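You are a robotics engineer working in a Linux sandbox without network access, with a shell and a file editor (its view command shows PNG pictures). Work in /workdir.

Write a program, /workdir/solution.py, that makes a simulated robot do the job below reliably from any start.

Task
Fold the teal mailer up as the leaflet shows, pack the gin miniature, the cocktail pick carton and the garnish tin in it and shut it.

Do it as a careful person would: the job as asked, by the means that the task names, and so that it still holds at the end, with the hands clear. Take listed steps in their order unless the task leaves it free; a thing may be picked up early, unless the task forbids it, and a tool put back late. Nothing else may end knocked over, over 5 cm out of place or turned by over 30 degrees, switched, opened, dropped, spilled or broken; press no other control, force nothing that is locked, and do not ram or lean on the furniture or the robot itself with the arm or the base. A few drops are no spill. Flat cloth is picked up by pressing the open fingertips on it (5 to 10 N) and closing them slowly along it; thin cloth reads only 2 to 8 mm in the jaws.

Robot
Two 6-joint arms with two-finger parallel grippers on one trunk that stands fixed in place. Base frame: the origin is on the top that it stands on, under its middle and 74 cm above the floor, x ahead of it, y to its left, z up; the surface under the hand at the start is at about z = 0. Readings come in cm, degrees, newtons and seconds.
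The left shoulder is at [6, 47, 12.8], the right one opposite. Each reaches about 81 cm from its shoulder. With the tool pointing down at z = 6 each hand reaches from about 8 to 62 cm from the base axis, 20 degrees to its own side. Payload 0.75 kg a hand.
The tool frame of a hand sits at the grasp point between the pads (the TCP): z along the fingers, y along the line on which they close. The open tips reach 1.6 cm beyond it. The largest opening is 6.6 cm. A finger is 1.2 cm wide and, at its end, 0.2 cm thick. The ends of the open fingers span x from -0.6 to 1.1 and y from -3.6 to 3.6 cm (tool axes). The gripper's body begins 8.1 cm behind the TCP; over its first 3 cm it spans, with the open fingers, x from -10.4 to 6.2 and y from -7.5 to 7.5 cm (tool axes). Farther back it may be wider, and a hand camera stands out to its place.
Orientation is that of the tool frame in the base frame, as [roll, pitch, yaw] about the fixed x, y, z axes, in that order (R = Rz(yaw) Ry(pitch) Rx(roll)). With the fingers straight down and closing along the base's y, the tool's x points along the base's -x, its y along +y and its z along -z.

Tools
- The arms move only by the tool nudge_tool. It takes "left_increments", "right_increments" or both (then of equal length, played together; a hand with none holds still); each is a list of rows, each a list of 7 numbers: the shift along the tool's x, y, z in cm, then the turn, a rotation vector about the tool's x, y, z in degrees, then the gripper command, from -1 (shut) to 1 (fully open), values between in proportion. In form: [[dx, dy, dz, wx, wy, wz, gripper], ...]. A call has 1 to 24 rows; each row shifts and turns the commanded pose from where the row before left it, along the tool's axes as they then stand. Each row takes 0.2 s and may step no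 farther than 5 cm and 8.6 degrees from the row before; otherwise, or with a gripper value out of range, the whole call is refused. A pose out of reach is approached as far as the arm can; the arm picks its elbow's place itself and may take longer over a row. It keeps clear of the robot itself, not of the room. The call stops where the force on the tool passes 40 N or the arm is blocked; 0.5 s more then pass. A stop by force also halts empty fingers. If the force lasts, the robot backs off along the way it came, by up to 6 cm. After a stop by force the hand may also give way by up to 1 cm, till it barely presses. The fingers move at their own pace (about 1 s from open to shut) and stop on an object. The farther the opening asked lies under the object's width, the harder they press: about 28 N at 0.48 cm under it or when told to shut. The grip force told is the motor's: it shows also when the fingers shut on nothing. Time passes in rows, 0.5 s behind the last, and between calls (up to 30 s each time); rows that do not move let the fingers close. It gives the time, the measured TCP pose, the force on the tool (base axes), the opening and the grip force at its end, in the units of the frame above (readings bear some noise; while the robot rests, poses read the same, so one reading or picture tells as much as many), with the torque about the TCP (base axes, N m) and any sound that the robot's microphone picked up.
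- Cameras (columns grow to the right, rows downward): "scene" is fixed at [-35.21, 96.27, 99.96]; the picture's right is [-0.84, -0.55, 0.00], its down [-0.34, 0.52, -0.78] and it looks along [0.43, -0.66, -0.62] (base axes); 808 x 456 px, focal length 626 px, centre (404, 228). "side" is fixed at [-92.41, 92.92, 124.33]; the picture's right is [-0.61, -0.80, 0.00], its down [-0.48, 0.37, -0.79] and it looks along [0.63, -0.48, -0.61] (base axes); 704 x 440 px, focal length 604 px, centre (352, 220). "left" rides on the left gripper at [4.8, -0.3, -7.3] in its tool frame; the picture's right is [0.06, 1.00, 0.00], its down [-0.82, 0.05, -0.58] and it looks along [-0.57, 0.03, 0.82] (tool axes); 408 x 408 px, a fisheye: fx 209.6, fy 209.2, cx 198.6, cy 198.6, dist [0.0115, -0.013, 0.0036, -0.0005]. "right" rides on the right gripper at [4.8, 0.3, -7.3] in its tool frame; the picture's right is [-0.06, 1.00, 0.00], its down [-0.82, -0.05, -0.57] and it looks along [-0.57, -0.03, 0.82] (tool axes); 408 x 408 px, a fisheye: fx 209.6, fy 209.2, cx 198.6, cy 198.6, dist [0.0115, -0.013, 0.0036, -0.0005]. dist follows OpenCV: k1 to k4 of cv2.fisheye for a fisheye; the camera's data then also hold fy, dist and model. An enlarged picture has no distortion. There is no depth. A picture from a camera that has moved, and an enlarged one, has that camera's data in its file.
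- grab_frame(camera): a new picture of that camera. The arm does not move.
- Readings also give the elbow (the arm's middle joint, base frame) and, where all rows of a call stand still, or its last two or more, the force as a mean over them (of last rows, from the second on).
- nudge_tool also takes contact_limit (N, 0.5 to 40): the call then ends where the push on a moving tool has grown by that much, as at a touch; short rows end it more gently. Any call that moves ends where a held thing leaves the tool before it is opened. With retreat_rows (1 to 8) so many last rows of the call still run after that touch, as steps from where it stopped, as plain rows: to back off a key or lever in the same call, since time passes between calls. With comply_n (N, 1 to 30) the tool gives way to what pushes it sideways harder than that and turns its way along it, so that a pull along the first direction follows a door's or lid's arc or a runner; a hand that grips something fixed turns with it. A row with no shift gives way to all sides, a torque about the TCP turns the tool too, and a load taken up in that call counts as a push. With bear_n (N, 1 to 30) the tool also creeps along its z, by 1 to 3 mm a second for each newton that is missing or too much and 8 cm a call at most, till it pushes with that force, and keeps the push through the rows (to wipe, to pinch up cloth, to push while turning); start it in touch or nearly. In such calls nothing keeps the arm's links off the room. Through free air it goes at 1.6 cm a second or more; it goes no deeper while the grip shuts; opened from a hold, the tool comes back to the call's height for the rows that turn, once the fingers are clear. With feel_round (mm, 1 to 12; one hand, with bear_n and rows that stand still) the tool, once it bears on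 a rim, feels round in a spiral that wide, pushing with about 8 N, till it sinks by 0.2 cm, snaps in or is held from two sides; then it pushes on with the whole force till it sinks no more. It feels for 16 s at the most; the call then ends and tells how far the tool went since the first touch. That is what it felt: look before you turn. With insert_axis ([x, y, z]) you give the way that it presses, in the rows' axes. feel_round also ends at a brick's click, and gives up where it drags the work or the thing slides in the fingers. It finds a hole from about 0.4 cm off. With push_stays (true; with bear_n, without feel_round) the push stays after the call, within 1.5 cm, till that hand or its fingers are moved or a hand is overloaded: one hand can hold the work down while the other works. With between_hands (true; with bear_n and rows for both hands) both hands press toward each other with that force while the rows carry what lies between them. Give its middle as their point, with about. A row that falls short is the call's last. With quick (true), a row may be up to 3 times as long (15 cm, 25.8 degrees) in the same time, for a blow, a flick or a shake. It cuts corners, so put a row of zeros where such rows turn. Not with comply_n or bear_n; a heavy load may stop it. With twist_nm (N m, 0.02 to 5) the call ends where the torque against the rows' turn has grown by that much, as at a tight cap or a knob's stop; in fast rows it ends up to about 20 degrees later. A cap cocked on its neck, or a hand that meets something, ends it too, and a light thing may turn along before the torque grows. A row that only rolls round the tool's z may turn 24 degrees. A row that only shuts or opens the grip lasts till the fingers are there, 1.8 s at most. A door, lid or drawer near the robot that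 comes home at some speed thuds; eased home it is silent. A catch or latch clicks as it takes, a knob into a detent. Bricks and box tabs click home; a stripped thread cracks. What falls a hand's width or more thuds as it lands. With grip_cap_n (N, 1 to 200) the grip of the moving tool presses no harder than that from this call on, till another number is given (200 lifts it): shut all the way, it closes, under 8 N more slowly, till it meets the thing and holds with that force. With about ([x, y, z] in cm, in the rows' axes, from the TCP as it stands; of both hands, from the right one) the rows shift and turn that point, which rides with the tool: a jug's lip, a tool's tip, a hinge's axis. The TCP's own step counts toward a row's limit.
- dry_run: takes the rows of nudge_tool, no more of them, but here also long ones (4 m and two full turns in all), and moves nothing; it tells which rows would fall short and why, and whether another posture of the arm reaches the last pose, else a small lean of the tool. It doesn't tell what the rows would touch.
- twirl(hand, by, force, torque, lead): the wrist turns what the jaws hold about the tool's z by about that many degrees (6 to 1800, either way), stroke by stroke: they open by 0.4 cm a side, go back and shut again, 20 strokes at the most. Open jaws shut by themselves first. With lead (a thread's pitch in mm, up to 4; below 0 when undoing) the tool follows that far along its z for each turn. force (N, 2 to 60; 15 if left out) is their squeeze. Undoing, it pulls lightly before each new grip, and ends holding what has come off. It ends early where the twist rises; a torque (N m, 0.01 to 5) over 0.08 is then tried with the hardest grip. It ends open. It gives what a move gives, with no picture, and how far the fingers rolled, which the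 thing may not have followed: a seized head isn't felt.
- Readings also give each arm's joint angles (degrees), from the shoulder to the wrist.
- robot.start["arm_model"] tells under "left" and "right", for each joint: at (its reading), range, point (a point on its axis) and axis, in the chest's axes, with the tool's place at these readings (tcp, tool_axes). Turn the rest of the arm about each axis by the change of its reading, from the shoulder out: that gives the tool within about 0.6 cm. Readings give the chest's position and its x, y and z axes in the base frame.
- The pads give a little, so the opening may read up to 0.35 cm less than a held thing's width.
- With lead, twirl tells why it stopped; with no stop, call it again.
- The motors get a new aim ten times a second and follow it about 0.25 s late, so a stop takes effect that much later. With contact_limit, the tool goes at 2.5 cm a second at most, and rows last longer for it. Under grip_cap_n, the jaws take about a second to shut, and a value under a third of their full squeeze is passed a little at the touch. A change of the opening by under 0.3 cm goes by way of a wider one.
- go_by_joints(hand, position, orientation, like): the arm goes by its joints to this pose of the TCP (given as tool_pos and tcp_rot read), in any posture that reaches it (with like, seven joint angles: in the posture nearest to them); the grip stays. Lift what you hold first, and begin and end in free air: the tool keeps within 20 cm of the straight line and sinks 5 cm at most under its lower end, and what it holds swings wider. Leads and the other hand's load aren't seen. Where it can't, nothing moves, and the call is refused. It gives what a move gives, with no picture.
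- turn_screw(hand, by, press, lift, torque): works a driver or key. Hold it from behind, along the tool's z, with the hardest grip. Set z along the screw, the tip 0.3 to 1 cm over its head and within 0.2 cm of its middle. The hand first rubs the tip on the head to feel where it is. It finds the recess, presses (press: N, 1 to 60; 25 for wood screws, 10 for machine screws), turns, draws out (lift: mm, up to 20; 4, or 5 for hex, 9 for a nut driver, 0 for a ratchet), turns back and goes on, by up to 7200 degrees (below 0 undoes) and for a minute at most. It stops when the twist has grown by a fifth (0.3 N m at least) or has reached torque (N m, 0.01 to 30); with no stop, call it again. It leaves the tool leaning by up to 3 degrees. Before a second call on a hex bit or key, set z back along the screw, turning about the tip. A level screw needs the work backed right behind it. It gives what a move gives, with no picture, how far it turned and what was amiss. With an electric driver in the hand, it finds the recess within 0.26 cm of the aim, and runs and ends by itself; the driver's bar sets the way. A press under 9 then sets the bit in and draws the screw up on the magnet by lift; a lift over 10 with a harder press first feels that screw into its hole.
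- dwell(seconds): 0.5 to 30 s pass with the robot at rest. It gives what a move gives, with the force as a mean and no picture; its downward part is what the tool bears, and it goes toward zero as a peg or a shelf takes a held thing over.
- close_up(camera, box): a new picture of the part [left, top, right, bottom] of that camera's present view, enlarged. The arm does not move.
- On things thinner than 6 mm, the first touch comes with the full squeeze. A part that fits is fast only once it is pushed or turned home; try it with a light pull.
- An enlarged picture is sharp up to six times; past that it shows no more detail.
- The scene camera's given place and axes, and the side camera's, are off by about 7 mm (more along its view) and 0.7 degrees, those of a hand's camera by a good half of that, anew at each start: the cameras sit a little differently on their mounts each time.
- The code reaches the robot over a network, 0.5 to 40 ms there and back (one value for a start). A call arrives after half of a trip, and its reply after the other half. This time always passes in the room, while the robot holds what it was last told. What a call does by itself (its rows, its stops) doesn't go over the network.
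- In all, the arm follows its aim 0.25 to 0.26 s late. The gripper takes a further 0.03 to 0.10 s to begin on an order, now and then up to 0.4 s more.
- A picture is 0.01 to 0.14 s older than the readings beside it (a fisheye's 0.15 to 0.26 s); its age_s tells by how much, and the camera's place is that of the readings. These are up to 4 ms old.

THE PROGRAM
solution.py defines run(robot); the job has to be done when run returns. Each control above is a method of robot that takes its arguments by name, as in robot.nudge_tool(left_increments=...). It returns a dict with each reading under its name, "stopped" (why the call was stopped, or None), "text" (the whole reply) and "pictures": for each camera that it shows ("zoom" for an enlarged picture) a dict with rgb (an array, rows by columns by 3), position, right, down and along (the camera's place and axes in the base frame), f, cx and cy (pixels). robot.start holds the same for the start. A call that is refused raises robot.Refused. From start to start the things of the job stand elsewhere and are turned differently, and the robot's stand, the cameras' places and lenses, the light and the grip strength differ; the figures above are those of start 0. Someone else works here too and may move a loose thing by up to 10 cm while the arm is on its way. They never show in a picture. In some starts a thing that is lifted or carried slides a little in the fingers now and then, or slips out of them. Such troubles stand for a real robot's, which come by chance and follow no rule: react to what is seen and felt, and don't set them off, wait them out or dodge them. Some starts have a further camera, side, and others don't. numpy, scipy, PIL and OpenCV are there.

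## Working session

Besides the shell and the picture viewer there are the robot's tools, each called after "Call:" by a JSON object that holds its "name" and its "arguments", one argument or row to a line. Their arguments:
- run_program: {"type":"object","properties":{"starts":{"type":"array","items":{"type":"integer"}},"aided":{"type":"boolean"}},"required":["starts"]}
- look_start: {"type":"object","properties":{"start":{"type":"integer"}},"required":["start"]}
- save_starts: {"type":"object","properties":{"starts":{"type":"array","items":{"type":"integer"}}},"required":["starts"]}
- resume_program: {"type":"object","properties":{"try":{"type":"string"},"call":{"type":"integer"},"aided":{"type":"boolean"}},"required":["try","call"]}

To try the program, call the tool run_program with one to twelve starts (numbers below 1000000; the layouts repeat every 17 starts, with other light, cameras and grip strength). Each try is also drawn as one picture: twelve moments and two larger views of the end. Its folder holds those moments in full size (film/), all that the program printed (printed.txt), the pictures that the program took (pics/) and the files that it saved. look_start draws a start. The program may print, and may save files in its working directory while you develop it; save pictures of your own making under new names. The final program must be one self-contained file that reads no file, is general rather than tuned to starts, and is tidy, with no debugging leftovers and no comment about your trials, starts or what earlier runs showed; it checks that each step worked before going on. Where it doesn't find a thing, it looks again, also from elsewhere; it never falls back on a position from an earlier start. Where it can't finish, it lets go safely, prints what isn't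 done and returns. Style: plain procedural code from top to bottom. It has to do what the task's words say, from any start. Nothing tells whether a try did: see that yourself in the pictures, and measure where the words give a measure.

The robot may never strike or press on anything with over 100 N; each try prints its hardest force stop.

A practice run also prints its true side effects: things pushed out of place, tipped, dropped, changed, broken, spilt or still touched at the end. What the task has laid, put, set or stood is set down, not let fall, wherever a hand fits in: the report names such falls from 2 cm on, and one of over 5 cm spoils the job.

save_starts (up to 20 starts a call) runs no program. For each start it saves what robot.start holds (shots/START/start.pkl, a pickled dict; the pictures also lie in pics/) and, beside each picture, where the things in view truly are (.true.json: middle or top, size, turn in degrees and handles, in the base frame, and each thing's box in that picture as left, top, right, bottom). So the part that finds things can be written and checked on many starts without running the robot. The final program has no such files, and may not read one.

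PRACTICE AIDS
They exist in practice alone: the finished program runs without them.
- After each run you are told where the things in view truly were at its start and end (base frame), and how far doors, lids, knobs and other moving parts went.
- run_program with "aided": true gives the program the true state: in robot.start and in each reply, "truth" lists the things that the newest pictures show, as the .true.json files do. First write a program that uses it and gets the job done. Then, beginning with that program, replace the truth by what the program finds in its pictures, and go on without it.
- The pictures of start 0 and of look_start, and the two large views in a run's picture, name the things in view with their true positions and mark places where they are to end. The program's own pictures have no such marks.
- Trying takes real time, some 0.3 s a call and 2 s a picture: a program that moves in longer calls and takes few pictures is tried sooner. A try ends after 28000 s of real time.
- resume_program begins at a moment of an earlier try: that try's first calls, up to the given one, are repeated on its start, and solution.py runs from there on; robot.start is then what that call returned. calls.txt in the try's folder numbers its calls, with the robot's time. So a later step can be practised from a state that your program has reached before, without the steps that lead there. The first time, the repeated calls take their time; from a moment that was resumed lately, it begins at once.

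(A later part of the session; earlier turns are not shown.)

```bash
cd /workdir; wc -l src/*.py; cat src/b_cam.py
```

```text
   152 src/a_base.py
   385 src/b_cam.py
   296 src/c_move.py
   187 src/d_survey.py
   113 src/d_things.py
   115 src/dbg.py
   483 src/e_fold.py
   284 src/f_pack.py
   170 src/g_lid.py
   170 src/h_run.py
  2355 total


# ---------------------------------------------------------------- cameras

def camera_pose(c):
    u, _, v = np.linalg.svd(np.stack([c["right"], c["down"], c["along"]], 1))
    return np.array(c["position"], float), u @ v


def project(c, at, P):
    """Pixels of points for the camera c standing at the pose at."""
    d = (np.asarray(P, float) - at[0]) @ at[1]
    x, y, z = d[..., 0], d[..., 1], d[..., 2]
    if "dist" in c:
        r = np.hypot(x, y) + 1e-9
        t, k = np.arctan2(r, z), c["dist"]
        s = t * (1 + k[0] * t ** 2 + k[1] * t ** 4 + k[2] * t ** 6 + k[3] * t ** 8) / r
    else:
        s = 1 / np.maximum(z, 1e-3)
    return np.stack([c["cx"] + c["f"] * x * s, c["cy"] + c.get("fy", c["f"]) * y * s], -1)


def rays(c, at, px):
    px = np.asarray(px, float)
    x, y = (px[..., 0] - c["cx"]) / c["f"], (px[..., 1] - c["cy"]) / c.get("fy", c["f"])
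    if "dist" not in c:
        return np.stack([x, y, np.ones_like(x)], -1) @ at[1].T
    r = np.hypot(x, y) + 1e-9
    t, k = r, c["dist"]
    for _ in range(6):
        t = r / (1 + k[0] * t ** 2 + k[1] * t ** 4 + k[2] * t ** 6 + k[3] * t ** 8)
    return np.stack([x / r * np.sin(t), y / r * np.sin(t), np.cos(t)], -1) @ at[1].T


def sample(image, px):
    return ndi.map_coordinates(image, [px[..., 1] - 0.5, px[..., 0] - 0.5], order=1, cval=0)


def hand_camera(h, q, offset=None, mount=None):
    offset = S.offset[h] if offset is None else offset
    mount = S.mount[h] if mount is None else mount
    p, R = fk(h, q + offset)
    return p + R @ mount[0], R @ mount[1]


def snap(camera):
    """A new picture, with the camera's corrected pose under "at"."""
    c = dict(call("grab_frame", camera=camera)["pictures"][camera])
    if camera in HANDS:
        c["hand"], c["q"] = camera, read_joints(camera)
        c["at"] = hand_camera(camera, c["q"])
    else:
        c["at"] = S.fixed.get(camera, camera_pose(c))
    return c


# ---------------------------------------------------------------- the mailer
# Mailer frame: origin under the middle of the floor panel, u to the right, v toward the lid, z up.
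# Panels are given as they lie in the flat blank; s = 1 is the right side, s = -1 the left.

HALF_CARD = 0.08
LID_PARTS = ("lid", "tuck", ("wing", 1), ("wing", -1))


def mirrored(half):
    return half + [(-u, v) for u, v in half[::-1]]


def both(name, angle):
    return {(name, 1): angle, (name, -1): angle}


def make_panels():
    """Name: (parent, a point on the crease, the crease's axis, outline)."""
    panels = {
        "floor": (None, (0, 0), X, mirrored([(8.55, -5.35), (8.55, 5.35)])),
        "front": ("floor", (0, -5.35), -X,
                  mirrored([(0.2, -9.65), (0.75, -9.95), (1.07, -10.7), (8.33, -10.7), (8.33, -5.35)])),
        "back": ("floor", (0, 5.35), X, mirrored([(8.33, 5.35), (8.33, 10.74)])),
        "lid": ("back", (0, 10.74), X, mirrored([(7.76, 10.74), (7.76, 21.2)])),
        "tuck": ("lid", (0, 21.2), X, mirrored([(7.3, 21.2), (7.3, 23.9), (7.2, 24.6), (6.7, 25.4), (5.9, 25.9),
                                                (5.1, 26.07)]))}
    ear = np.array([(8.33, 5.55), (12.87, 5.55), (13.27, 5.97), (13.27, 9), (10.75, 10.4), (8.33, 10.52)])
    wing = np.array([(7.7, 10.97), (8.3, 11.05), (9, 11.35), (10, 12.1), (11, 13.25), (11.7, 14.3), (12.3, 15.35),
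                     (12.3, 19.1), (7.7, 20.7)])
    for s in (1, -1):
        for name, parent, crease, outline in (
                ("front ear", "front", 8.33, ear * [1, -1]), ("back ear", "back", 8.33, ear),
                ("wing", "lid", 7.7, wing),
                ("outer", "floor", 8.58, [(8.58, -5.42), (13.98, -5.42), (13.98, 5.42), (8.58, 5.42)]),
                ("top", ("outer", s), 13.98, [(13.98, -5.15), (14.46, -5.12), (14.46, 5.12), (13.98, 5.15)]),
                ("inner", ("top", s), 14.46, [(14.46, -5.12), (19.67, -4.82), (19.67, 4.82), (14.46, 5.12)])):
            panels[name, s] = (parent, (s * crease, 0), -s * Y, np.array(outline) * [s, 1])
    return panels


def edge_samples(polygon, step=0.4):
    """Points along a polygon's sides, with the outward normals."""
    polygon = np.asarray(polygon, float)
    turn = np.sign(cv2.contourArea(polygon.astype(np.float32), oriented=True))
    P, N = [], []
    for a, b in zip(polygon, np.roll(polygon, -1, 0)):
        length = np.linalg.norm(b - a)
        n, t = int(np.ceil(length / step)), (b - a) / length
        P += [[*(a + (b - a) * (i + 0.5) / n), HALF_CARD] for i in range(n)]
        N += [[turn * t[1], -turn * t[0], 0]] * n
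    return np.array(P), np.array(N)


PANELS = make_panels()
EDGES = {name: edge_samples(panel[3]) for name, panel in PANELS.items()}
SURFACES = {name: np.concatenate([P.mean(0) + (P[::3] - P.mean(0)) * k for k in (1, 0.7, 0.4, 0.1)])
            for name, (P, _) in EDGES.items()}


def frames(angles, box=(0, 0, 0)):
    """For each panel, the rotation and shift that take it from the flat blank to its folded place."""
    out = {None: (Rz(box[2]), A(box[0], box[1], 0))}
    for name, (parent, point, axis, _) in PANELS.items():
        (R, t), turn, point = out[parent], rv(axis * angles.get(name, 0)), A(*point, HALF_CARD)
        out[name] = (R @ turn, t + R @ (point - turn @ point))
    return out


def on_panel(name, u, v, lift=0.0, angles=None):
    """Box-frame place of a point of a panel, lift above its inner face."""
    R, t = frames(S.angle if angles is None else angles)[name]
    return R @ A(u, v, HALF_CARD + lift) + t


def silhouette(c, at, F):
    mask = np.zeros(c["rgb"].shape[:2], np.uint8)
    for name in PANELS:
        P = EDGES[name][0] @ F[name][0].T + F[name][1]
        ahead = unit_rows(P - at[0]) @ at[1][:, 2] > 0.1
        if ahead.sum() > 2:
            cv2.fillPoly(mask, [np.round(8 * (project(c, at, P[ahead]) - 0.5)).astype(np.int32)], 1, shift=3)
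    return cv2.morphologyEx(mask, cv2.MORPH_CLOSE, np.ones((3, 3), np.uint8)).astype(np.float32)


def unit_rows(P):
    return P / (np.linalg.norm(P, axis=-1, keepdims=True) + 1e-9)


def teal_score(c):
    """Above zero on the teal card, below zero on the wood, about zero on what is black or grey."""
    if "teal" not in c:
        rgb = c["rgb"].astype(np.float32)
        c["teal"] = rgb[..., 1] - rgb[..., 0]
    return c["teal"]


def find_edges(c, px, m, reach):
    """Where the card's edge against the wood lies near each pixel px, searched along its outward normal m."""
    s = np.arange(-reach - 2, reach + 2.01, 0.5)
    v = sample(teal_score(c), px[:, None] + s[None, :, None] * m[:, None])
    fits = (v[:, :-8] > 14) & (v[:, 8:] < -8)
    drop = np.where(fits, (v[:, 3:-5] - v[:, 5:-3]) * (1 - 0.3 * np.abs(s[4:-4]) / reach), -1)
    k, i = drop.argmax(1), np.arange(len(px))
    w = v[i[:, None], k[:, None] + np.arange(9)]
    inside = np.clip((w - w[:, -1:]) / (w[:, :1] - w[:, -1:] + 1e-9), 0, 1)
    return drop[i, k] > 0, px + (s[k] + (inside.sum(1) - 0.5) * 0.5)[:, None] * m


def card_edges(c, at, F, reach):
    """For each panel on the mailer's outline: its edge points, the pixels found for them, and their normals."""
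    mask, found = silhouette(c, at, F), {}
    for name, (P, N) in EDGES.items():
        R, t = F[name]
        P = P + Z * HALF_CARD * np.sign((at[0] - R @ P[0] - t) @ R[:, 2])
        W = P @ R.T + t
        px = project(c, at, W)
        along = project(c, at, W + 0.05 * np.cross(N, Z) @ R.T) - px
        m = unit_rows(along[:, ::-1] * [1, -1])
        m *= np.sign((m * (project(c, at, W + 0.05 * N @ R.T) - px)).sum(1))[:, None]
        outer = (sample(mask, px + 3.5 * m) < 0.3) & (sample(mask, px - 3 * m) > 0.7)
        if outer.any():
            good, seen = find_edges(c, px[outer], m[outer], reach)
            if good.any():
                found[name] = P[outer][good], seen[good], m[outer][good]
    return found


def edge_errors(c, at, F, found):
    if not found:
        return np.zeros(0)
    W = np.concatenate([P @ F[name][0].T + F[name][1] for name, (P, _, _) in found.items()])
    px, m = (np.concatenate([f[i] for f in found.values()]) for i in (1, 2))
    return ((project(c, at, W) - px) * m).sum(1)


def align_camera(c, box, first=24):
    """The camera pose from which the flat blank at box looks as in the picture, and the edges found."""
    at, F = c["at"], frames({}, box)
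    for reach in [r for r in (24, 18, 12, 8, 5) if r <= first] + [3, 3, 1.5]:
        found = card_edges(c, at, F, reach)
        if len(edge_errors(c, at, F, found)) < 30:
            return None

        def moved(x):
            return at[0] + x[:3], rv(x[3:]) @ at[1]

        at = moved(least_squares(lambda x: np.r_[edge_errors(c, moved(x), F, found), x[:3] * reach ** 2 / 300],
                                 np.zeros(6), loss="cauchy", f_scale=max(0.5, reach / 6)).x)
    if np.mean(np.abs(edge_errors(c, at, F, card_edges(c, at, F, 4))) < 0.9) < 0.7:
        return None
    return at, found


def fit_mailer(views, box, angle, first=12, shift=1.0, bend=5.0):
    """The place and the bent creases' angles that fit the mailer's outline in the pictures, and how many
    edge points then agree."""
    bent = [name for name in angle if angle[name] and (not S.tray or name in LID_PARTS)]
    spread = np.r_[shift, shift, 4 * shift, [bend] * len(bent)]

    def unpack(x):
        x = x * spread
        return box + x[:3], {**angle, **{name: angle[name] + d for name, d in zip(bent, x[3:])}}

    def errors(x):
        F = frames(*unpack(x)[::-1])
        return np.concatenate([edge_errors(c, c["at"], F, f) for c, f in zip(views, found)])

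    x = np.zeros(len(spread))
    for reach in [r for r in (24, 18, 12, 8, 5) if r <= first] + [3, 3]:
        found = [card_edges(c, c["at"], frames(*unpack(x)[::-1]), reach) for c in views]
        scale = max(0.7, reach / 5)
        for _ in range(4):
            e = errors(x)
            J = np.stack([errors(x + d) - e for d in 1e-3 * np.eye(len(x))], 1) / 1e-3
            w = 0.3 / (scale ** 2 + e ** 2)
            x = x - np.linalg.solve(J.T @ (J * w[:, None]) + np.eye(len(x)), J.T @ (w * e) + x)
    return (*unpack(x), int((np.abs(errors(x)) < 1.2).sum()))


def backdrop(c):
    """1 well inside the teal card, -1 well inside the table or the floor, 0 where a picture does not tell."""
    if "backdrop" not in c:
        kind, (red, green, blue) = colours(c), np.float32(c["rgb"]).transpose(2, 0, 1)
        card = kind["teal"] | (green > 1.4 * red + 5) & (blue > 1.4 * red + 3) & (np.abs(blue / (green + 1) - 0.95) < 0.25)
        warmth = (red - green) / (red + 1)
        warm = warmth > (0.55 * np.median(warmth[kind["wood"]]) if kind["wood"].any() else 0.13)
        ground = (teal_score(c) < -8) & warm & ~kind[CARTON] & ~kind[TIN]
        card, ground = (cv2.erode(np.uint8(mask), np.ones((3, 3), np.uint8)) for mask in (card, ground))
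        c["backdrop"] = np.float32(card) - np.float32(ground)
    return c["backdrop"]


def covered(c, box, angle):
    """The areas (square cm) of card and of ground that the mailer's outline takes in, in one picture."""
    seen = silhouette(c, c["at"], frames(angle, box)) * backdrop(c)
    return A((seen > 0).sum(), (seen < 0).sum()) * (np.linalg.norm(c["at"][0] - A(*box[:2], 3)) / c["f"]) ** 2


def search_mailer(views, within):
    """The place, within so many cm and three times as many degrees of the last one, where the mailer's shape lies best on teal."""
    def merit(box):
        return sum(covered(c, box, S.angle) for c in views) @ (1, -1)

    F, yaws = frames(S.angle), S.box[2] + np.linspace(-3 * within, 3 * within, 13)
    P = np.concatenate([SURFACES[name] @ F[name][0].T + F[name][1] for name in PANELS])
    places = np.stack(np.meshgrid(*[np.linspace(-within, within, 21)] * 2, 0), -1).reshape(-1, 1, 3) + A(*S.box[:2], 0)
    scores = np.zeros((len(yaws), len(places)))
    for c in views:
        cell, soft = 2.5 * c["f"] / np.linalg.norm(c["at"][0] - at_box(0, 0, 3)), cv2.blur(backdrop(c), (5, 5))
        spread = P[np.unique(project(c, c["at"], P @ Rz(S.box[2]).T + at_box(0, 0, 0)) // cell, axis=0, return_index=True)[1]]
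        scores += [sample(soft, project(c, c["at"], places + spread @ Rz(yaw).T)).sum(1) for yaw in yaws]
    box = max([S.box] + [A(*places[row.argmax(), 0, :2], yaw) for row, yaw in zip(scores, yaws)], key=merit)
    for step in (1, 1, 1, 0.5, 0.5):
        box = max(box + step * np.r_[[np.zeros(3)], np.diag([1, 1, 4]), -np.diag([1, 1, 4])], key=merit)
    return box


def stray_card(c, box, angle):
    """The area (square cm) of card that a picture shows beside the mailer's outline."""
    scale = np.linalg.norm(c["at"][0] - A(*box[:2], 3)) / c["f"]
    away = scale * cv2.distanceTransform(np.uint8(silhouette(c, c["at"], frames(angle, box)) == 0), cv2.DIST_L2, 3)
    return ((backdrop(c) > 0) & (away > 0.5) & (away < 8)).sum() * scale ** 2


def locate(*cameras, learn=(), **options):
    """Look at the mailer and bring its place, and the angles of the creases in learn, up to date.
    If its outline does not fit where it was, it is searched for with all cameras."""
    views = [snap(camera) for camera in cameras]
    box, angle, agree = fit_mailer(views, S.box, S.angle, **options)
    if agree < 25:
        box, angle = S.box, S.angle
    card, ground = sum(covered(c, box, angle) for c in views)
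    if agree < 25 or ground + sum(stray_card(c, box, angle) for c in views) > 0.07 * card:
        more = views + [snap(camera) for camera in (*HANDS, *S.fixed) if camera not in cameras]
        for within in (13, 28):
            rough = search_mailer(more, within)
            found = fit_mailer(views, rough, S.angle, first=12, shift=1)
            if found[2] < 25:
                found = fit_mailer(more, rough, S.angle, first=5, shift=1)
            before, after = (sum(covered(c, *fit[:2]) for c in more) for fit in ((box, angle), found))
            print('  doubt', agree, round(card), round(ground), before.round(), after.round(), (found[0] - box).round(1)) #D
            if (after - before) @ (1, -2) > 0.05 * after[0]:
                print('  search', agree, round(card), round(ground), before.round(), after.round(), found[0], found[2]) #D
                box, angle, before = *found[:2], after
            if before[0] > before[1] + 10:
                break
        else:
            raise GiveUp("the mailer is not to be seen")
    S.box = box
    S.angle.update({name: angle[name] for name in learn if name in angle})
    return views


def look(h, **options):
    """Let the hand come to rest, and locate the mailer with its camera."""
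    play({h: [S.aim[h]]})
    return locate(h, **options)[0]


def shape_seen(views, shapes):
    """Which of the shapes (changed crease angles) the pictures show. The first stands unless another fits clearly better."""
    scores = np.zeros(len(shapes))
    for c in views:
        box = fit_mailer([c], S.box, S.angle, first=8)[0]
        scores += [covered(c, box, {**S.angle, **shape}) @ (1, -1) for shape in shapes]
    print('  shapes', np.round(scores - scores[0]).astype(int)[1:]) #D
    scores[0] += 5
    return shapes[scores.argmax()]


# ---------------------------------------------------------------- self-calibration

TIP_CORNERS = np.array([[0.87, -3.3, 1.6], [-0.16, -3.3, 1.6], [0.87, 3.32, 1.6], [-0.16, 3.32, 1.6]])


def fingertip_corners(views):
    """Pixels of the four corners of the open fingertips, from several pictures of one hand camera."""
    image = np.percentile([c["rgb"].max(2) for c in views], 80, axis=0)
    corners = []
    for s, x0, x1 in ((-1, 70, 190), (1, 205, 325)):
        w = ndi.zoom(image[120:225, x0:x1], 4, order=1, grid_mode=True, mode="nearest")
        dark, bright = np.percentile(w, [8, 70])
        mask = ndi.binary_fill_holes(w < dark + 0.58 * (bright - dark)).astype(np.uint8)
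        P = (max(cv2.findContours(mask, cv2.RETR_EXTERNAL, cv2.CHAIN_APPROX_NONE)[0], key=len)[:, 0] + 0.5) / 4
        P = P + [x0, 120]
        a, b = P[np.argmax(P @ [-0.6 * s, -1])], P[np.argmax(P @ [-s, 0.03])]
        from_a, from_b = np.linalg.norm(P - a, axis=1), np.linalg.norm(P - b, axis=1)
        lines = []
        for part in ((from_a > 3) & (from_a < 22) & ((P[:, 0] - a[0]) * s > 2),
                     (P[:, 1] > a[1] + 2.5) & (P[:, 1] < b[1] - 2.5) & (np.abs(P[:, 0] - b[0]) < 6),
                     (P[:, 1] > b[1] + 3) & (from_b < 22) & (np.abs(P[:, 0] - b[0]) < 12)):
            if part.sum() < 12:
                return None
            middle = P[part].mean(0)
            normal = np.linalg.svd(P[part] - middle)[2][1]
            lines.append((normal, normal @ middle))
        for i in (0, 1):
            corners.append(np.linalg.lstsq(np.array([lines[i][0], lines[i + 1][0]]),
                                           A(lines[i][1], lines[i + 1][1]), rcond=None)[0])
    return np.array(corners)


def calibrate(views):
    """Fit the joints' offsets, the hand cameras' mounts and the blank's place to pictures of the flat blank."""
    tips = {h: fingertip_corners([c for c in views if c["hand"] == h]) for h in HANDS}

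    def unpack(x):
        offset = {h: x[12 * i:12 * i + 6] for i, h in enumerate(HANDS)}
        mount = {h: (S.given_mount[h][0] + x[12 * i + 6:12 * i + 9], rv(x[12 * i + 9:12 * i + 12]) @ S.given_mount[h][1])
                 for i, h in enumerate(HANDS)}
        return offset, mount, S.box + x[24:]

    def errors(x):
        offset, mount, box = unpack(x)
        F = frames({}, box)
        out = [edge_errors(c, hand_camera(c["hand"], c["q"], offset[c["hand"]], mount[c["hand"]]), F, c["found"])
               for c in views]
        for h in HANDS:
            if tips[h] is not None:
                lens = next(c for c in views if c["hand"] == h)
                out.append(4 * (project(lens, mount[h], TIP_CORNERS) - tips[h]).ravel())
        return np.concatenate(out)

    spread = np.r_[np.tile([0.7, 0.7, 0.7, 3, 3, 3, 0.5, 0.5, 0.5, 0.3, 0.3, 0.3], 2), 5, 5, 10]
    x = least_squares(lambda x: np.r_[errors(x), x / spread], np.zeros(27), loss="soft_l1", f_scale=3).x
    x = least_squares(lambda x: np.r_[errors(x), x / spread], x, loss="cauchy", f_scale=1).x
    error = np.median(np.abs(errors(x)))
    S.offset, S.mount, S.box = unpack(x)
    return error
```

```bash
cd /workdir; cat src/g_lid.py src/h_run.py; cat /tmp/ts2.py
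```

```text
# ---------------------------------------------------------------- shutting the lid

def on_lid(h, u, n, gap, finger=0, v=17.0, lean=28, panel="lid"):
    """The waypoint for fingers that come from the side astride the lid, u from its middle and n off its inner face.
    Finger 1 is the one on the inner side."""
    s = SIDE[h]
    R, t = frames(S.angle)[panel]
    return tip_at(R @ A(s * u, v, HALF_CARD + n) + t, R @ tool(A(-s * cos(lean), -sin(lean), 0), s * Z), gap, finger * s)


def lead(h, where, **angles):
    """Bring the named creases to new angles, the hand following where()."""
    path, start = [], dict(S.angle)
    for k in np.linspace(0, 1, 16)[1:]:
        S.angle.update({name: start.get(name, 0) + k * (a - start.get(name, 0)) for name, a in angles.items()})
        path.append(where())
    play({h: path})


def before_wing(h):
    return on_lid(h, 15.5, -2.6 if S.angle["wing", SIDE[h]] < 30 else 2.3, OPEN, 1)


def fold_wing(h):
    """Sweep the wing round with one finger and pinch it toward the lid, so that it springs back to square."""
    def at(a, gap=OPEN, r=3.3):
        return on_lid(h, 7.7 + r * cos(a) + 0.3 * sin(a), r * sin(a) - 0.3 * cos(a), gap, 1)

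    start = -30 if S.angle["wing", SIDE[h]] < 30 else 60
    play({h: route(S.aim[h], [before_wing(h), at(start - 15)]) + [at(a) for a in range(start, 131, 10)]})
    play({h: [at(132, 5), at(135, 3.6), at(140, 2.8), at(150, 2.1)] + [on_lid(h, 4.7, 0.5, 1.3)] * 3})
    show('pinched') #D
    call("dwell", seconds=4)
    play({h: [at(a, gap) for a, gap in ((150, 2.3), (138, 3.2), (125, 4), (110, 4.5), (95, 4.5), (80, 4.5))]
          + [on_lid(h, u, 3.3, 4.5, 1) for u in (11, 14)]})
    S.angle["wing", SIDE[h]] = 93


def lid_grip(h):
    """Waypoints before and on the lid: over the flat wing, or past the folded wing onto the corner."""
    if S.angle["wing", SIDE[h]] < 30:
        return on_lid(h, 15, 0, 5), on_lid(h, 6, 0, 5)
    return on_lid(h, 12, 0, 2.4, v=24.6), on_lid(h, 5, 0, 2.4, v=20.4)


def take_lid(h):
    go(h, *lid_grip(h), step=2)
    grip(h, 0)
    if not pinches_card(h):
        raise GiveUp("the lid was missed")


def leave_lid(h):
    grip(h, lid_grip(h)[0][2])
    go(h, lid_grip(h)[0])


def fold_wings(first):
    """Each hand in turn holds the lid while the other folds a wing."""
    todo = [h for h in (first, other(first)) if S.angle["wing", SIDE[h]] < 80]
    g = other(todo[0])
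    fetch_back(g)
    travel(g, lid_grip(g)[0], 1)
    take_lid(g)
    lead(g, lambda: shifted(lid_grip(g)[1], 0, 0), lid=-5)
    travel(todo[0], before_wing(todo[0]), 1)
    for h in todo:
        fold_wing(h)
        show('wing',[h]) #D
        if h != todo[-1]:
            take_lid(h)
            leave_lid(g)
            g = h
    go(h, shifted(S.aim[h], A(0, 6 * SIDE[h], 6)))
    leave_lid(g)


def bend_tuck(a):
    """Roll the tuck flap over so far that it springs back to a little short of square and will press on the front wall."""
    def on_tuck(gap=0.0, out=0.0):
        return on_lid(a, 1.9 + out * cos(55), 0, gap, v=23.9 + out * sin(55), lean=55, panel="tuck")

    hold_wall(other(a))
    travel(a, on_tuck(5, 5.5))
    look(a, learn=LID_PARTS[:2])
    go(a, on_tuck(5, 5.5), on_tuck(5))
    settle(a, tries=1)
    grip(a, 0)
    if not pinches_card(a):
        raise GiveUp("the tuck flap was missed")
    lead(a, on_tuck, lid=-31, tuck=117)
    show('rolled',[a]) #D
    call("dwell", seconds=5)
    lead(a, on_tuck, lid=22, tuck=70)
    show('forward',[a]) #D
    lead(a, on_tuck, lid=2)
    grip(a, 3)
    go(a, on_tuck(3, 5.5))
    release_wall()


def astride_tuck(h, lid, tuck, r=3.0, off=0.0, off_lid=0.0):
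    """The waypoint for one fingertip outside the tuck flap, r from its crease, and the other outside the lid."""
    s, angles = SIDE[h], {**S.angle, "lid": lid, "tuck": tuck}
    front = on_panel("tuck", 0, 21.2 + r, -0.25 - off, angles)
    rear = on_panel("lid", 0, 18.2, -0.35 - off_lid, angles)
    y = unit(rear - front)
    R = tool(-s * X * cos(56) - np.cross(X, y) * sin(56), -s * y)
    return tip_at(rear, R, min(OPEN, np.linalg.norm(rear - front)), -s)


def close_lid(b):
    """Hand b stands behind the back wall while the other leads the tuck flap down inside the front wall."""
    a, s = other(b), SIDE[b]

    def behind(posture, back=0.0):
        R = lean(toward(s, posture[0]), *posture[1:])
        return tip_at(A(0, 6.1, 3.7) - back * unit(R[:, 2] - 0.5 * Y), R, 0)

    for h in HANDS:
        if S.angle["wing", SIDE[h]] < 85:
            hold_wall(other(h))
            inspect(h, learn=LID_PARTS[:2])
            travel(h, before_wing(h), 1)
            fold_wing(h)
            show('wing',[h]) #D
            go(h, shifted(S.aim[h], A(0, 6 * SIDE[h], 6)))
            park(h)
    fetch_back(b)
    park(b)
    lid, tuck = S.angle["lid"], S.angle["tuck"]
    travel(a, shifted(astride_tuck(a, lid + 15, tuck, 3, 1.5), Rz(S.box[2]) @ A(0, 4, 3)))
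    look(a, learn=LID_PARTS[:2])
    lid, tuck = S.angle["lid"], S.angle["tuck"]
    go(a, shifted(astride_tuck(a, lid + 15, tuck, 3, 1.5), Rz(S.box[2]) @ A(0, 3, 1.3)),
       *[astride_tuck(a, k, tuck, 3, 0.7) for k in (25, 40)], step=1)
    S.angle["lid"], S.box = 37, A(*at_box(0, -0.6, 0)[:2], S.box[2])
    look(a, learn=LID_PARTS[:2])
    show('leaning',[a]) #D
    posture, flip = choose(b, lambda o: [behind(o, 5), behind(o)],
                           [(az, e, sx) for az in (-30, -40) for e in (35, 42) for sx in (s, -s)])
    travel(b, behind(posture, 5), flip)
    go(b, behind(posture), step=0.7)
    look(a, learn=LID_PARTS[:2])
    show('stop',[b]) #D
    for k in ((42, tuck, 3.5), (44, 85, 3.5), (46, 100, 3.5), (50, 114, 3.4)):
        go(a, astride_tuck(a, *k), step=1)
        show(str(np.round(k[:2]))) #D
    play({a: [S.aim[a]]})
    c = snap(a)
    free, jammed = (fit_mailer([c], A(*at_box(0, v, 0)[:2], S.box[2]), {**S.angle, **shape}, first=18, shift=1.5)
                    for v, shape in ((0, {"lid": 50, "tuck": 110}), (-2.2, {"lid": 30, "tuck": 125})))
    print('  half', free[2], jammed[2]) #D
    if jammed[2] > max(30, 1.5 * free[2]):
        go(a, astride_tuck(a, 42, tuck, 3.5, 0.5), astride_tuck(a, 30, tuck, 3, 1.5), step=1)
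        S.box = jammed[0]
        S.angle.update({**both("wing", 80), "lid": 15})
        raise GiveUp("a wing of the lid catches on the side wall")
    for k in ((58, 113, 3.3), (64, 112, 3.2), (71, 109, 2.8), (77, 104, 2.0), (82, 99, 1.4), (87, 60, 2.5, 1), (94.5, 45, 2.5, 1)):
        go(a, astride_tuck(a, *k), step=1)
        show(str(np.round(k[:2]))) #D
    bear_down(a, 8)
    show('pressed',[a]) #D
    call("dwell", seconds=3)
    go(b, behind(posture, 5))
    let_go(a)
    S.angle.update(lid=95, tuck=85)
    park(a)


# ---------------------------------------------------------------- the job

def survey():
    """Find the blank, calibrate on it (anew if it was moved meanwhile), and find what else is on the table."""
    for _ in range(3):
        find_blank()
        park(*HANDS)
        before, views = snap("scene"), calibrate_arms()
        if views and blank_has_stayed(before, snap("scene")):
            break
    else:
        raise GiveUp("the hands' cameras do not see the flat mailer well enough")
    S.edge = table_edge(views)
    print('edge', S.edge, S.box, list(S.fixed)) #D
    views = find_things([GIN, CARTON, TIN])
    if S.edge > 46:
        S.leaflet = find_leaflet(views)


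def best_place(x, margins, yaws=(90,)):
    """The mailer's place, near x straight ahead, at which all margins() (cm) are enough or else greatest; and their least."""
    now, ideal, best = S.box, A(x, 0, 90), (-99, None, None)
    places = [A(x, y, yaw) for x in range(16, 33) for y in range(-18, 19, 2) for yaw in yaws]
    for S.box in sorted(places, key=lambda p: np.linalg.norm(p - ideal)):
        cost, least = 0.02 * np.linalg.norm(S.box - ideal), 2
        for margin_here in margins():
            least = min(least, margin_here)
            if least - cost <= best[0]:
                break
        else:
            best = (least - cost, S.box, least)
    S.box = now
    return best[1:]


def plan_places(h):
    """The mailer's places for the hand h to lift the front wall, to lift the back wall, and for the rest of the work;
    and how much leeway they leave. Where the table ends within reach, the front wall's edge is slid out over it."""
    s, g, obstacles = SIDE[h], other(h), np.r_[S.leaflet, [[0, 0, -99]]]
    if S.edge <= 46:
        return [A(S.edge - 8.5, s * max(3, 1.4 * (S.edge - 35)), 90), A(32, 0, 90), A(min(26, S.edge - 6.5), 0, 90)], 2

    def reach(h, waypoints, flip=0):
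        return max(ease(h, [w], flip, obstacles) for w in waypoints) / 10

    def card(names, front=0):
        F = frames({"front": front, **both("front ear", -0.45 * front)}, S.box)
        return np.concatenate([EDGES[name][0] @ F[name][0].T + F[name][1] for name in names])

    def peeling():
        yield leaflet_distance(card(PANELS)) - 3
        yield reach(h, [under_front(h, (62, sx), 6, 6.4) for sx in (1, -1)]) - 0.5
        yield reach(g, [pressing(1.5 * s, 4, a, 54, -s) for a in (-30, 0)])
        yield reach(g, [pressing(-6 * s, 2.5, a, 54, -s) for a in (0, 15)])

    def lifting():
        yield S.box[0] - 22
        yield np.linalg.norm(card(LID_PARTS), axis=1).min() - 4.8
        yield leaflet_distance(card(PANELS, 96))
        yield reach(g, [wall_grip(g, 0, 11, 19.67, -3.5)])
        yield from (reach(h, [wing_grip(h, 0, 0, 15, 11, OPEN, out)], 1) + 0.5 for out in (0, 6))

    def working():
        yield min(S.box[0] - 23.5, 6 - abs(S.box[1]))
        yield leaflet_distance(card(PANELS, 96)) - 0.5

    places, leeways = zip(best_place(26, peeling), best_place(32, lifting, range(80, 101, 5)), best_place(26, working))
    print('plan', h, places, np.round(leeways, 1)) #D
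    return places, min(leeways)


def keeps_clear(places):
    """A measure of how far (cm) an outline is out of the way of the blank, as it slides to these places, and of the folding."""
    outline = np.concatenate([P[::3] for P, _ in EDGES.values()] + list(SURFACES.values()))
    stops = [S.box, *turning_places(), *places[:2]]
    way = np.concatenate([np.linspace(a, A(*b[:2], a[2] + wrap(b[2] - a[2])), 8) for a, b in zip(stops, stops[1:])])
    card = np.concatenate([outline @ Rz(yaw).T + A(x, y, 0) for x, y, yaw in way])[:, :2]
    return lambda P: min(cdist(P[:, :2], card).min() - 1.2, (np.abs(P[:, 1]) - np.interp(P[:, 0], (13, 16), (18, 24.5))).min())


def clear_the_way():
    """Choose the places for the work and the hand that is to lift the walls, and move what would be in the way."""
    def in_the_way(h):
        clear = keeps_clear(plans[h][0])
        return [name for name, place in S.place.items() if clear(thing_points(name, place)) < 0]

    plans = {h: plan_places(h) for h in HANDS}
    a = min(HANDS, key=lambda h: 20 * len(in_the_way(h)) + abs(plans[h][0][0][1] - S.box[1]) - 100 * plans[h][1])
    S.peeling, S.lifting, S.work = plans[a][0]
    print('lifter', a, S.peeling, S.lifting, S.work, in_the_way(a)) #D
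    for name in sorted(in_the_way(a), key=lambda name: -abs(S.place[name][1])):
        set_aside(name, keeps_clear(plans[a][0]))
        park(*HANDS)
    return a


def persist(what, step, h, shapes, clicks=0, tries=5):
    """Repeat a step until the mailer has the first of the shapes; the others are what a failed try may leave."""
    for _ in range(tries):
        print('STEP', what, h, S.n) #D
        try:
            step(h)
        except GiveUp:
            why() #D
            back_off()
        if check_shape(h, shapes) and S.clicks >= clicks:
            return
        back_off()
    raise GiveUp(what + " could not be folded")


def fold_tray(a):
    b = other(a)
    persist("the front wall", lift_front_edge, a, [{"front": 22}, {"front": 0}], tries=8)
    persist("the front wall", push_front_over, a,
            [{"front": 96, **both("front ear", -43)}] + [{"front": k, **both("front ear", 0)} for k in (65, 45, 22, 0)])
    persist("the back wall", fold_back, a, [{"back": 95, "lid": -48, **both("back ear", -47)}]
            + [{"back": k, "lid": lid, **both("back ear", 0)} for k in (0, 25, 45, 65) for lid in (0, -25)[:1 + (k > 0)]])
    for h in (a, b):
        for name, step in (("back ear", fold_back_ear), ("front ear", fold_front_ear)):
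            persist("a " + name, step, h, [{(name, SIDE[h]): k} for k in (96, 55, 25, -10, -45)])
    for h in (b, a):
        s, S.clicks = SIDE[h], 0
        raised, flat = side_wall(s, 48, 30, 5), side_wall(s, 0, 0, 0)
        rolled = [side_wall(s, 90, 90, 90), raised, side_wall(s, 46, 50, 62)]
        persist("an outer side wall", raise_side, h, [raised, flat])
        persist("an inner side wall", roll_inner_wall, h, rolled)
        if S.clicks < 2:
            persist("a side wall's tabs", click_tabs, h, rolled, clicks=2)
    release_wall()
    S.tray = True
    S.angle.update({**both("front ear", 90), **both("back ear", 90), **both("wing", -2), "tuck": -2})
    park(a, b)


def pack_all():
    s = SIDE[hand_for(S.place[GIN])]
    pack(GIN, 2.8 * s, FLOOR)
    pack(CARTON, -3.0 * s, FLOOR)
    pack(TIN, -2.8 * s, FLOOR + HEIGHT[CARTON])
    show('PACKED') #D


def shut_lid(a, b):
    inspect(b, learn=LID_PARTS[:1])
    persist("the lid's wings", fold_wings, a, [{"lid": lid, ("wing", 1): right, ("wing", -1): left}
                                               for lid in (-22, -54) for right in (93, -2) for left in (93, -2)])
    persist("the tuck flap", bend_tuck, a, [{"lid": 2, "tuck": 72}]
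            + [{"lid": lid, "tuck": tuck} for lid in (2, -22) for tuck in (35, -2)])
    persist("the lid", close_lid, b, [{"lid": 95, "tuck": 85}] + [{"lid": lid, "tuck": 72} for lid in (75, 55, 40, 25, 10)])
    park(a, b)
    show('END') #D


def run(robot):
    begin(robot)
    left_to_do = ["folding the tray", "packing the three things", "shutting the lid"]
    try:
        survey()
        fold_tray(clear_the_way())
        left_to_do.pop(0)
        pack_all()
        left_to_do.pop(0)
        shut_lid("left", "right")
        print("The mailer is folded, packed and shut.")
    except (GiveUp, robot.Refused) as trouble:
        let_everything_go()
        print("Stopped: %s. Not done: %s." % (trouble, ", ".join(left_to_do)))
import sys; sys.path.insert(0,'/workdir/dev')
from rect import *
from builtins import print
import L,time,collections
msgs=[]; L.print=lambda *a:msgs.append(a[0])
cnt=collections.Counter(); trig=collections.Counter()
for d in sorted(glob.glob('/workdir/runs/072*'))[int(sys.argv[1])%2::2]:
    D=pickle.load(open(d+'/data.pkl','rb')); St=pickle.load(open(d+'/states.pkl','rb'))
    for i,e in enumerate(D[:-2]):
        tag=e[0]; n=int(tag.split()[0]); h=tag.split()[1]; what=tag.split()[2]
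        if h not in HANDS or not what.startswith(('inspect','approach','put_in','bend_tuck','close_lid')) or n not in St: continue
        st=pickle.loads(St[n]); 
        for k,v in st.items(): setattr(S,k,v)
        rec=S.box.copy(); S.box=e[4]; S.angle=dict(e[5])
        pics={h:e[1]}
        for j in(1,2):
            if D[i+j][0].split()[1] in('scene','side') and int(D[i+j][0].split()[0])==n+j: pics[D[i+j][0].split()[1]]=D[i+j][1]
        blank={**pics[h],'rgb':pics[h]['rgb']*0}; [blank.pop(k,None) for k in('teal','colours','backdrop')]
        L.snap=lambda cam: {k:v for k,v in pics.get(cam,blank).items() if k not in('backdrop','colours')}
        msgs.clear(); key='<'.join(what.split('<')[:2]); cnt[key]+=1
        try: L.locate(h,**({'first':24,'shift':3} if 'place_blank' in what else {})); err=S.box-rec
        except GiveUp: err=A(99,0,0)
        if msgs: trig[key]+=1
        if np.linalg.norm(err[:2])>0.6 or abs(wrap(err[2]))>3:
            m=e[2].get('teal mailer',{}); print(d[-4:],tag[:50],len(pics),err.round(1),'new',S.box.round(1),m.get('centre'),m.get('yaw'))
print({k:f'{trig[k]}/{cnt[k]}' for k in cnt})
```

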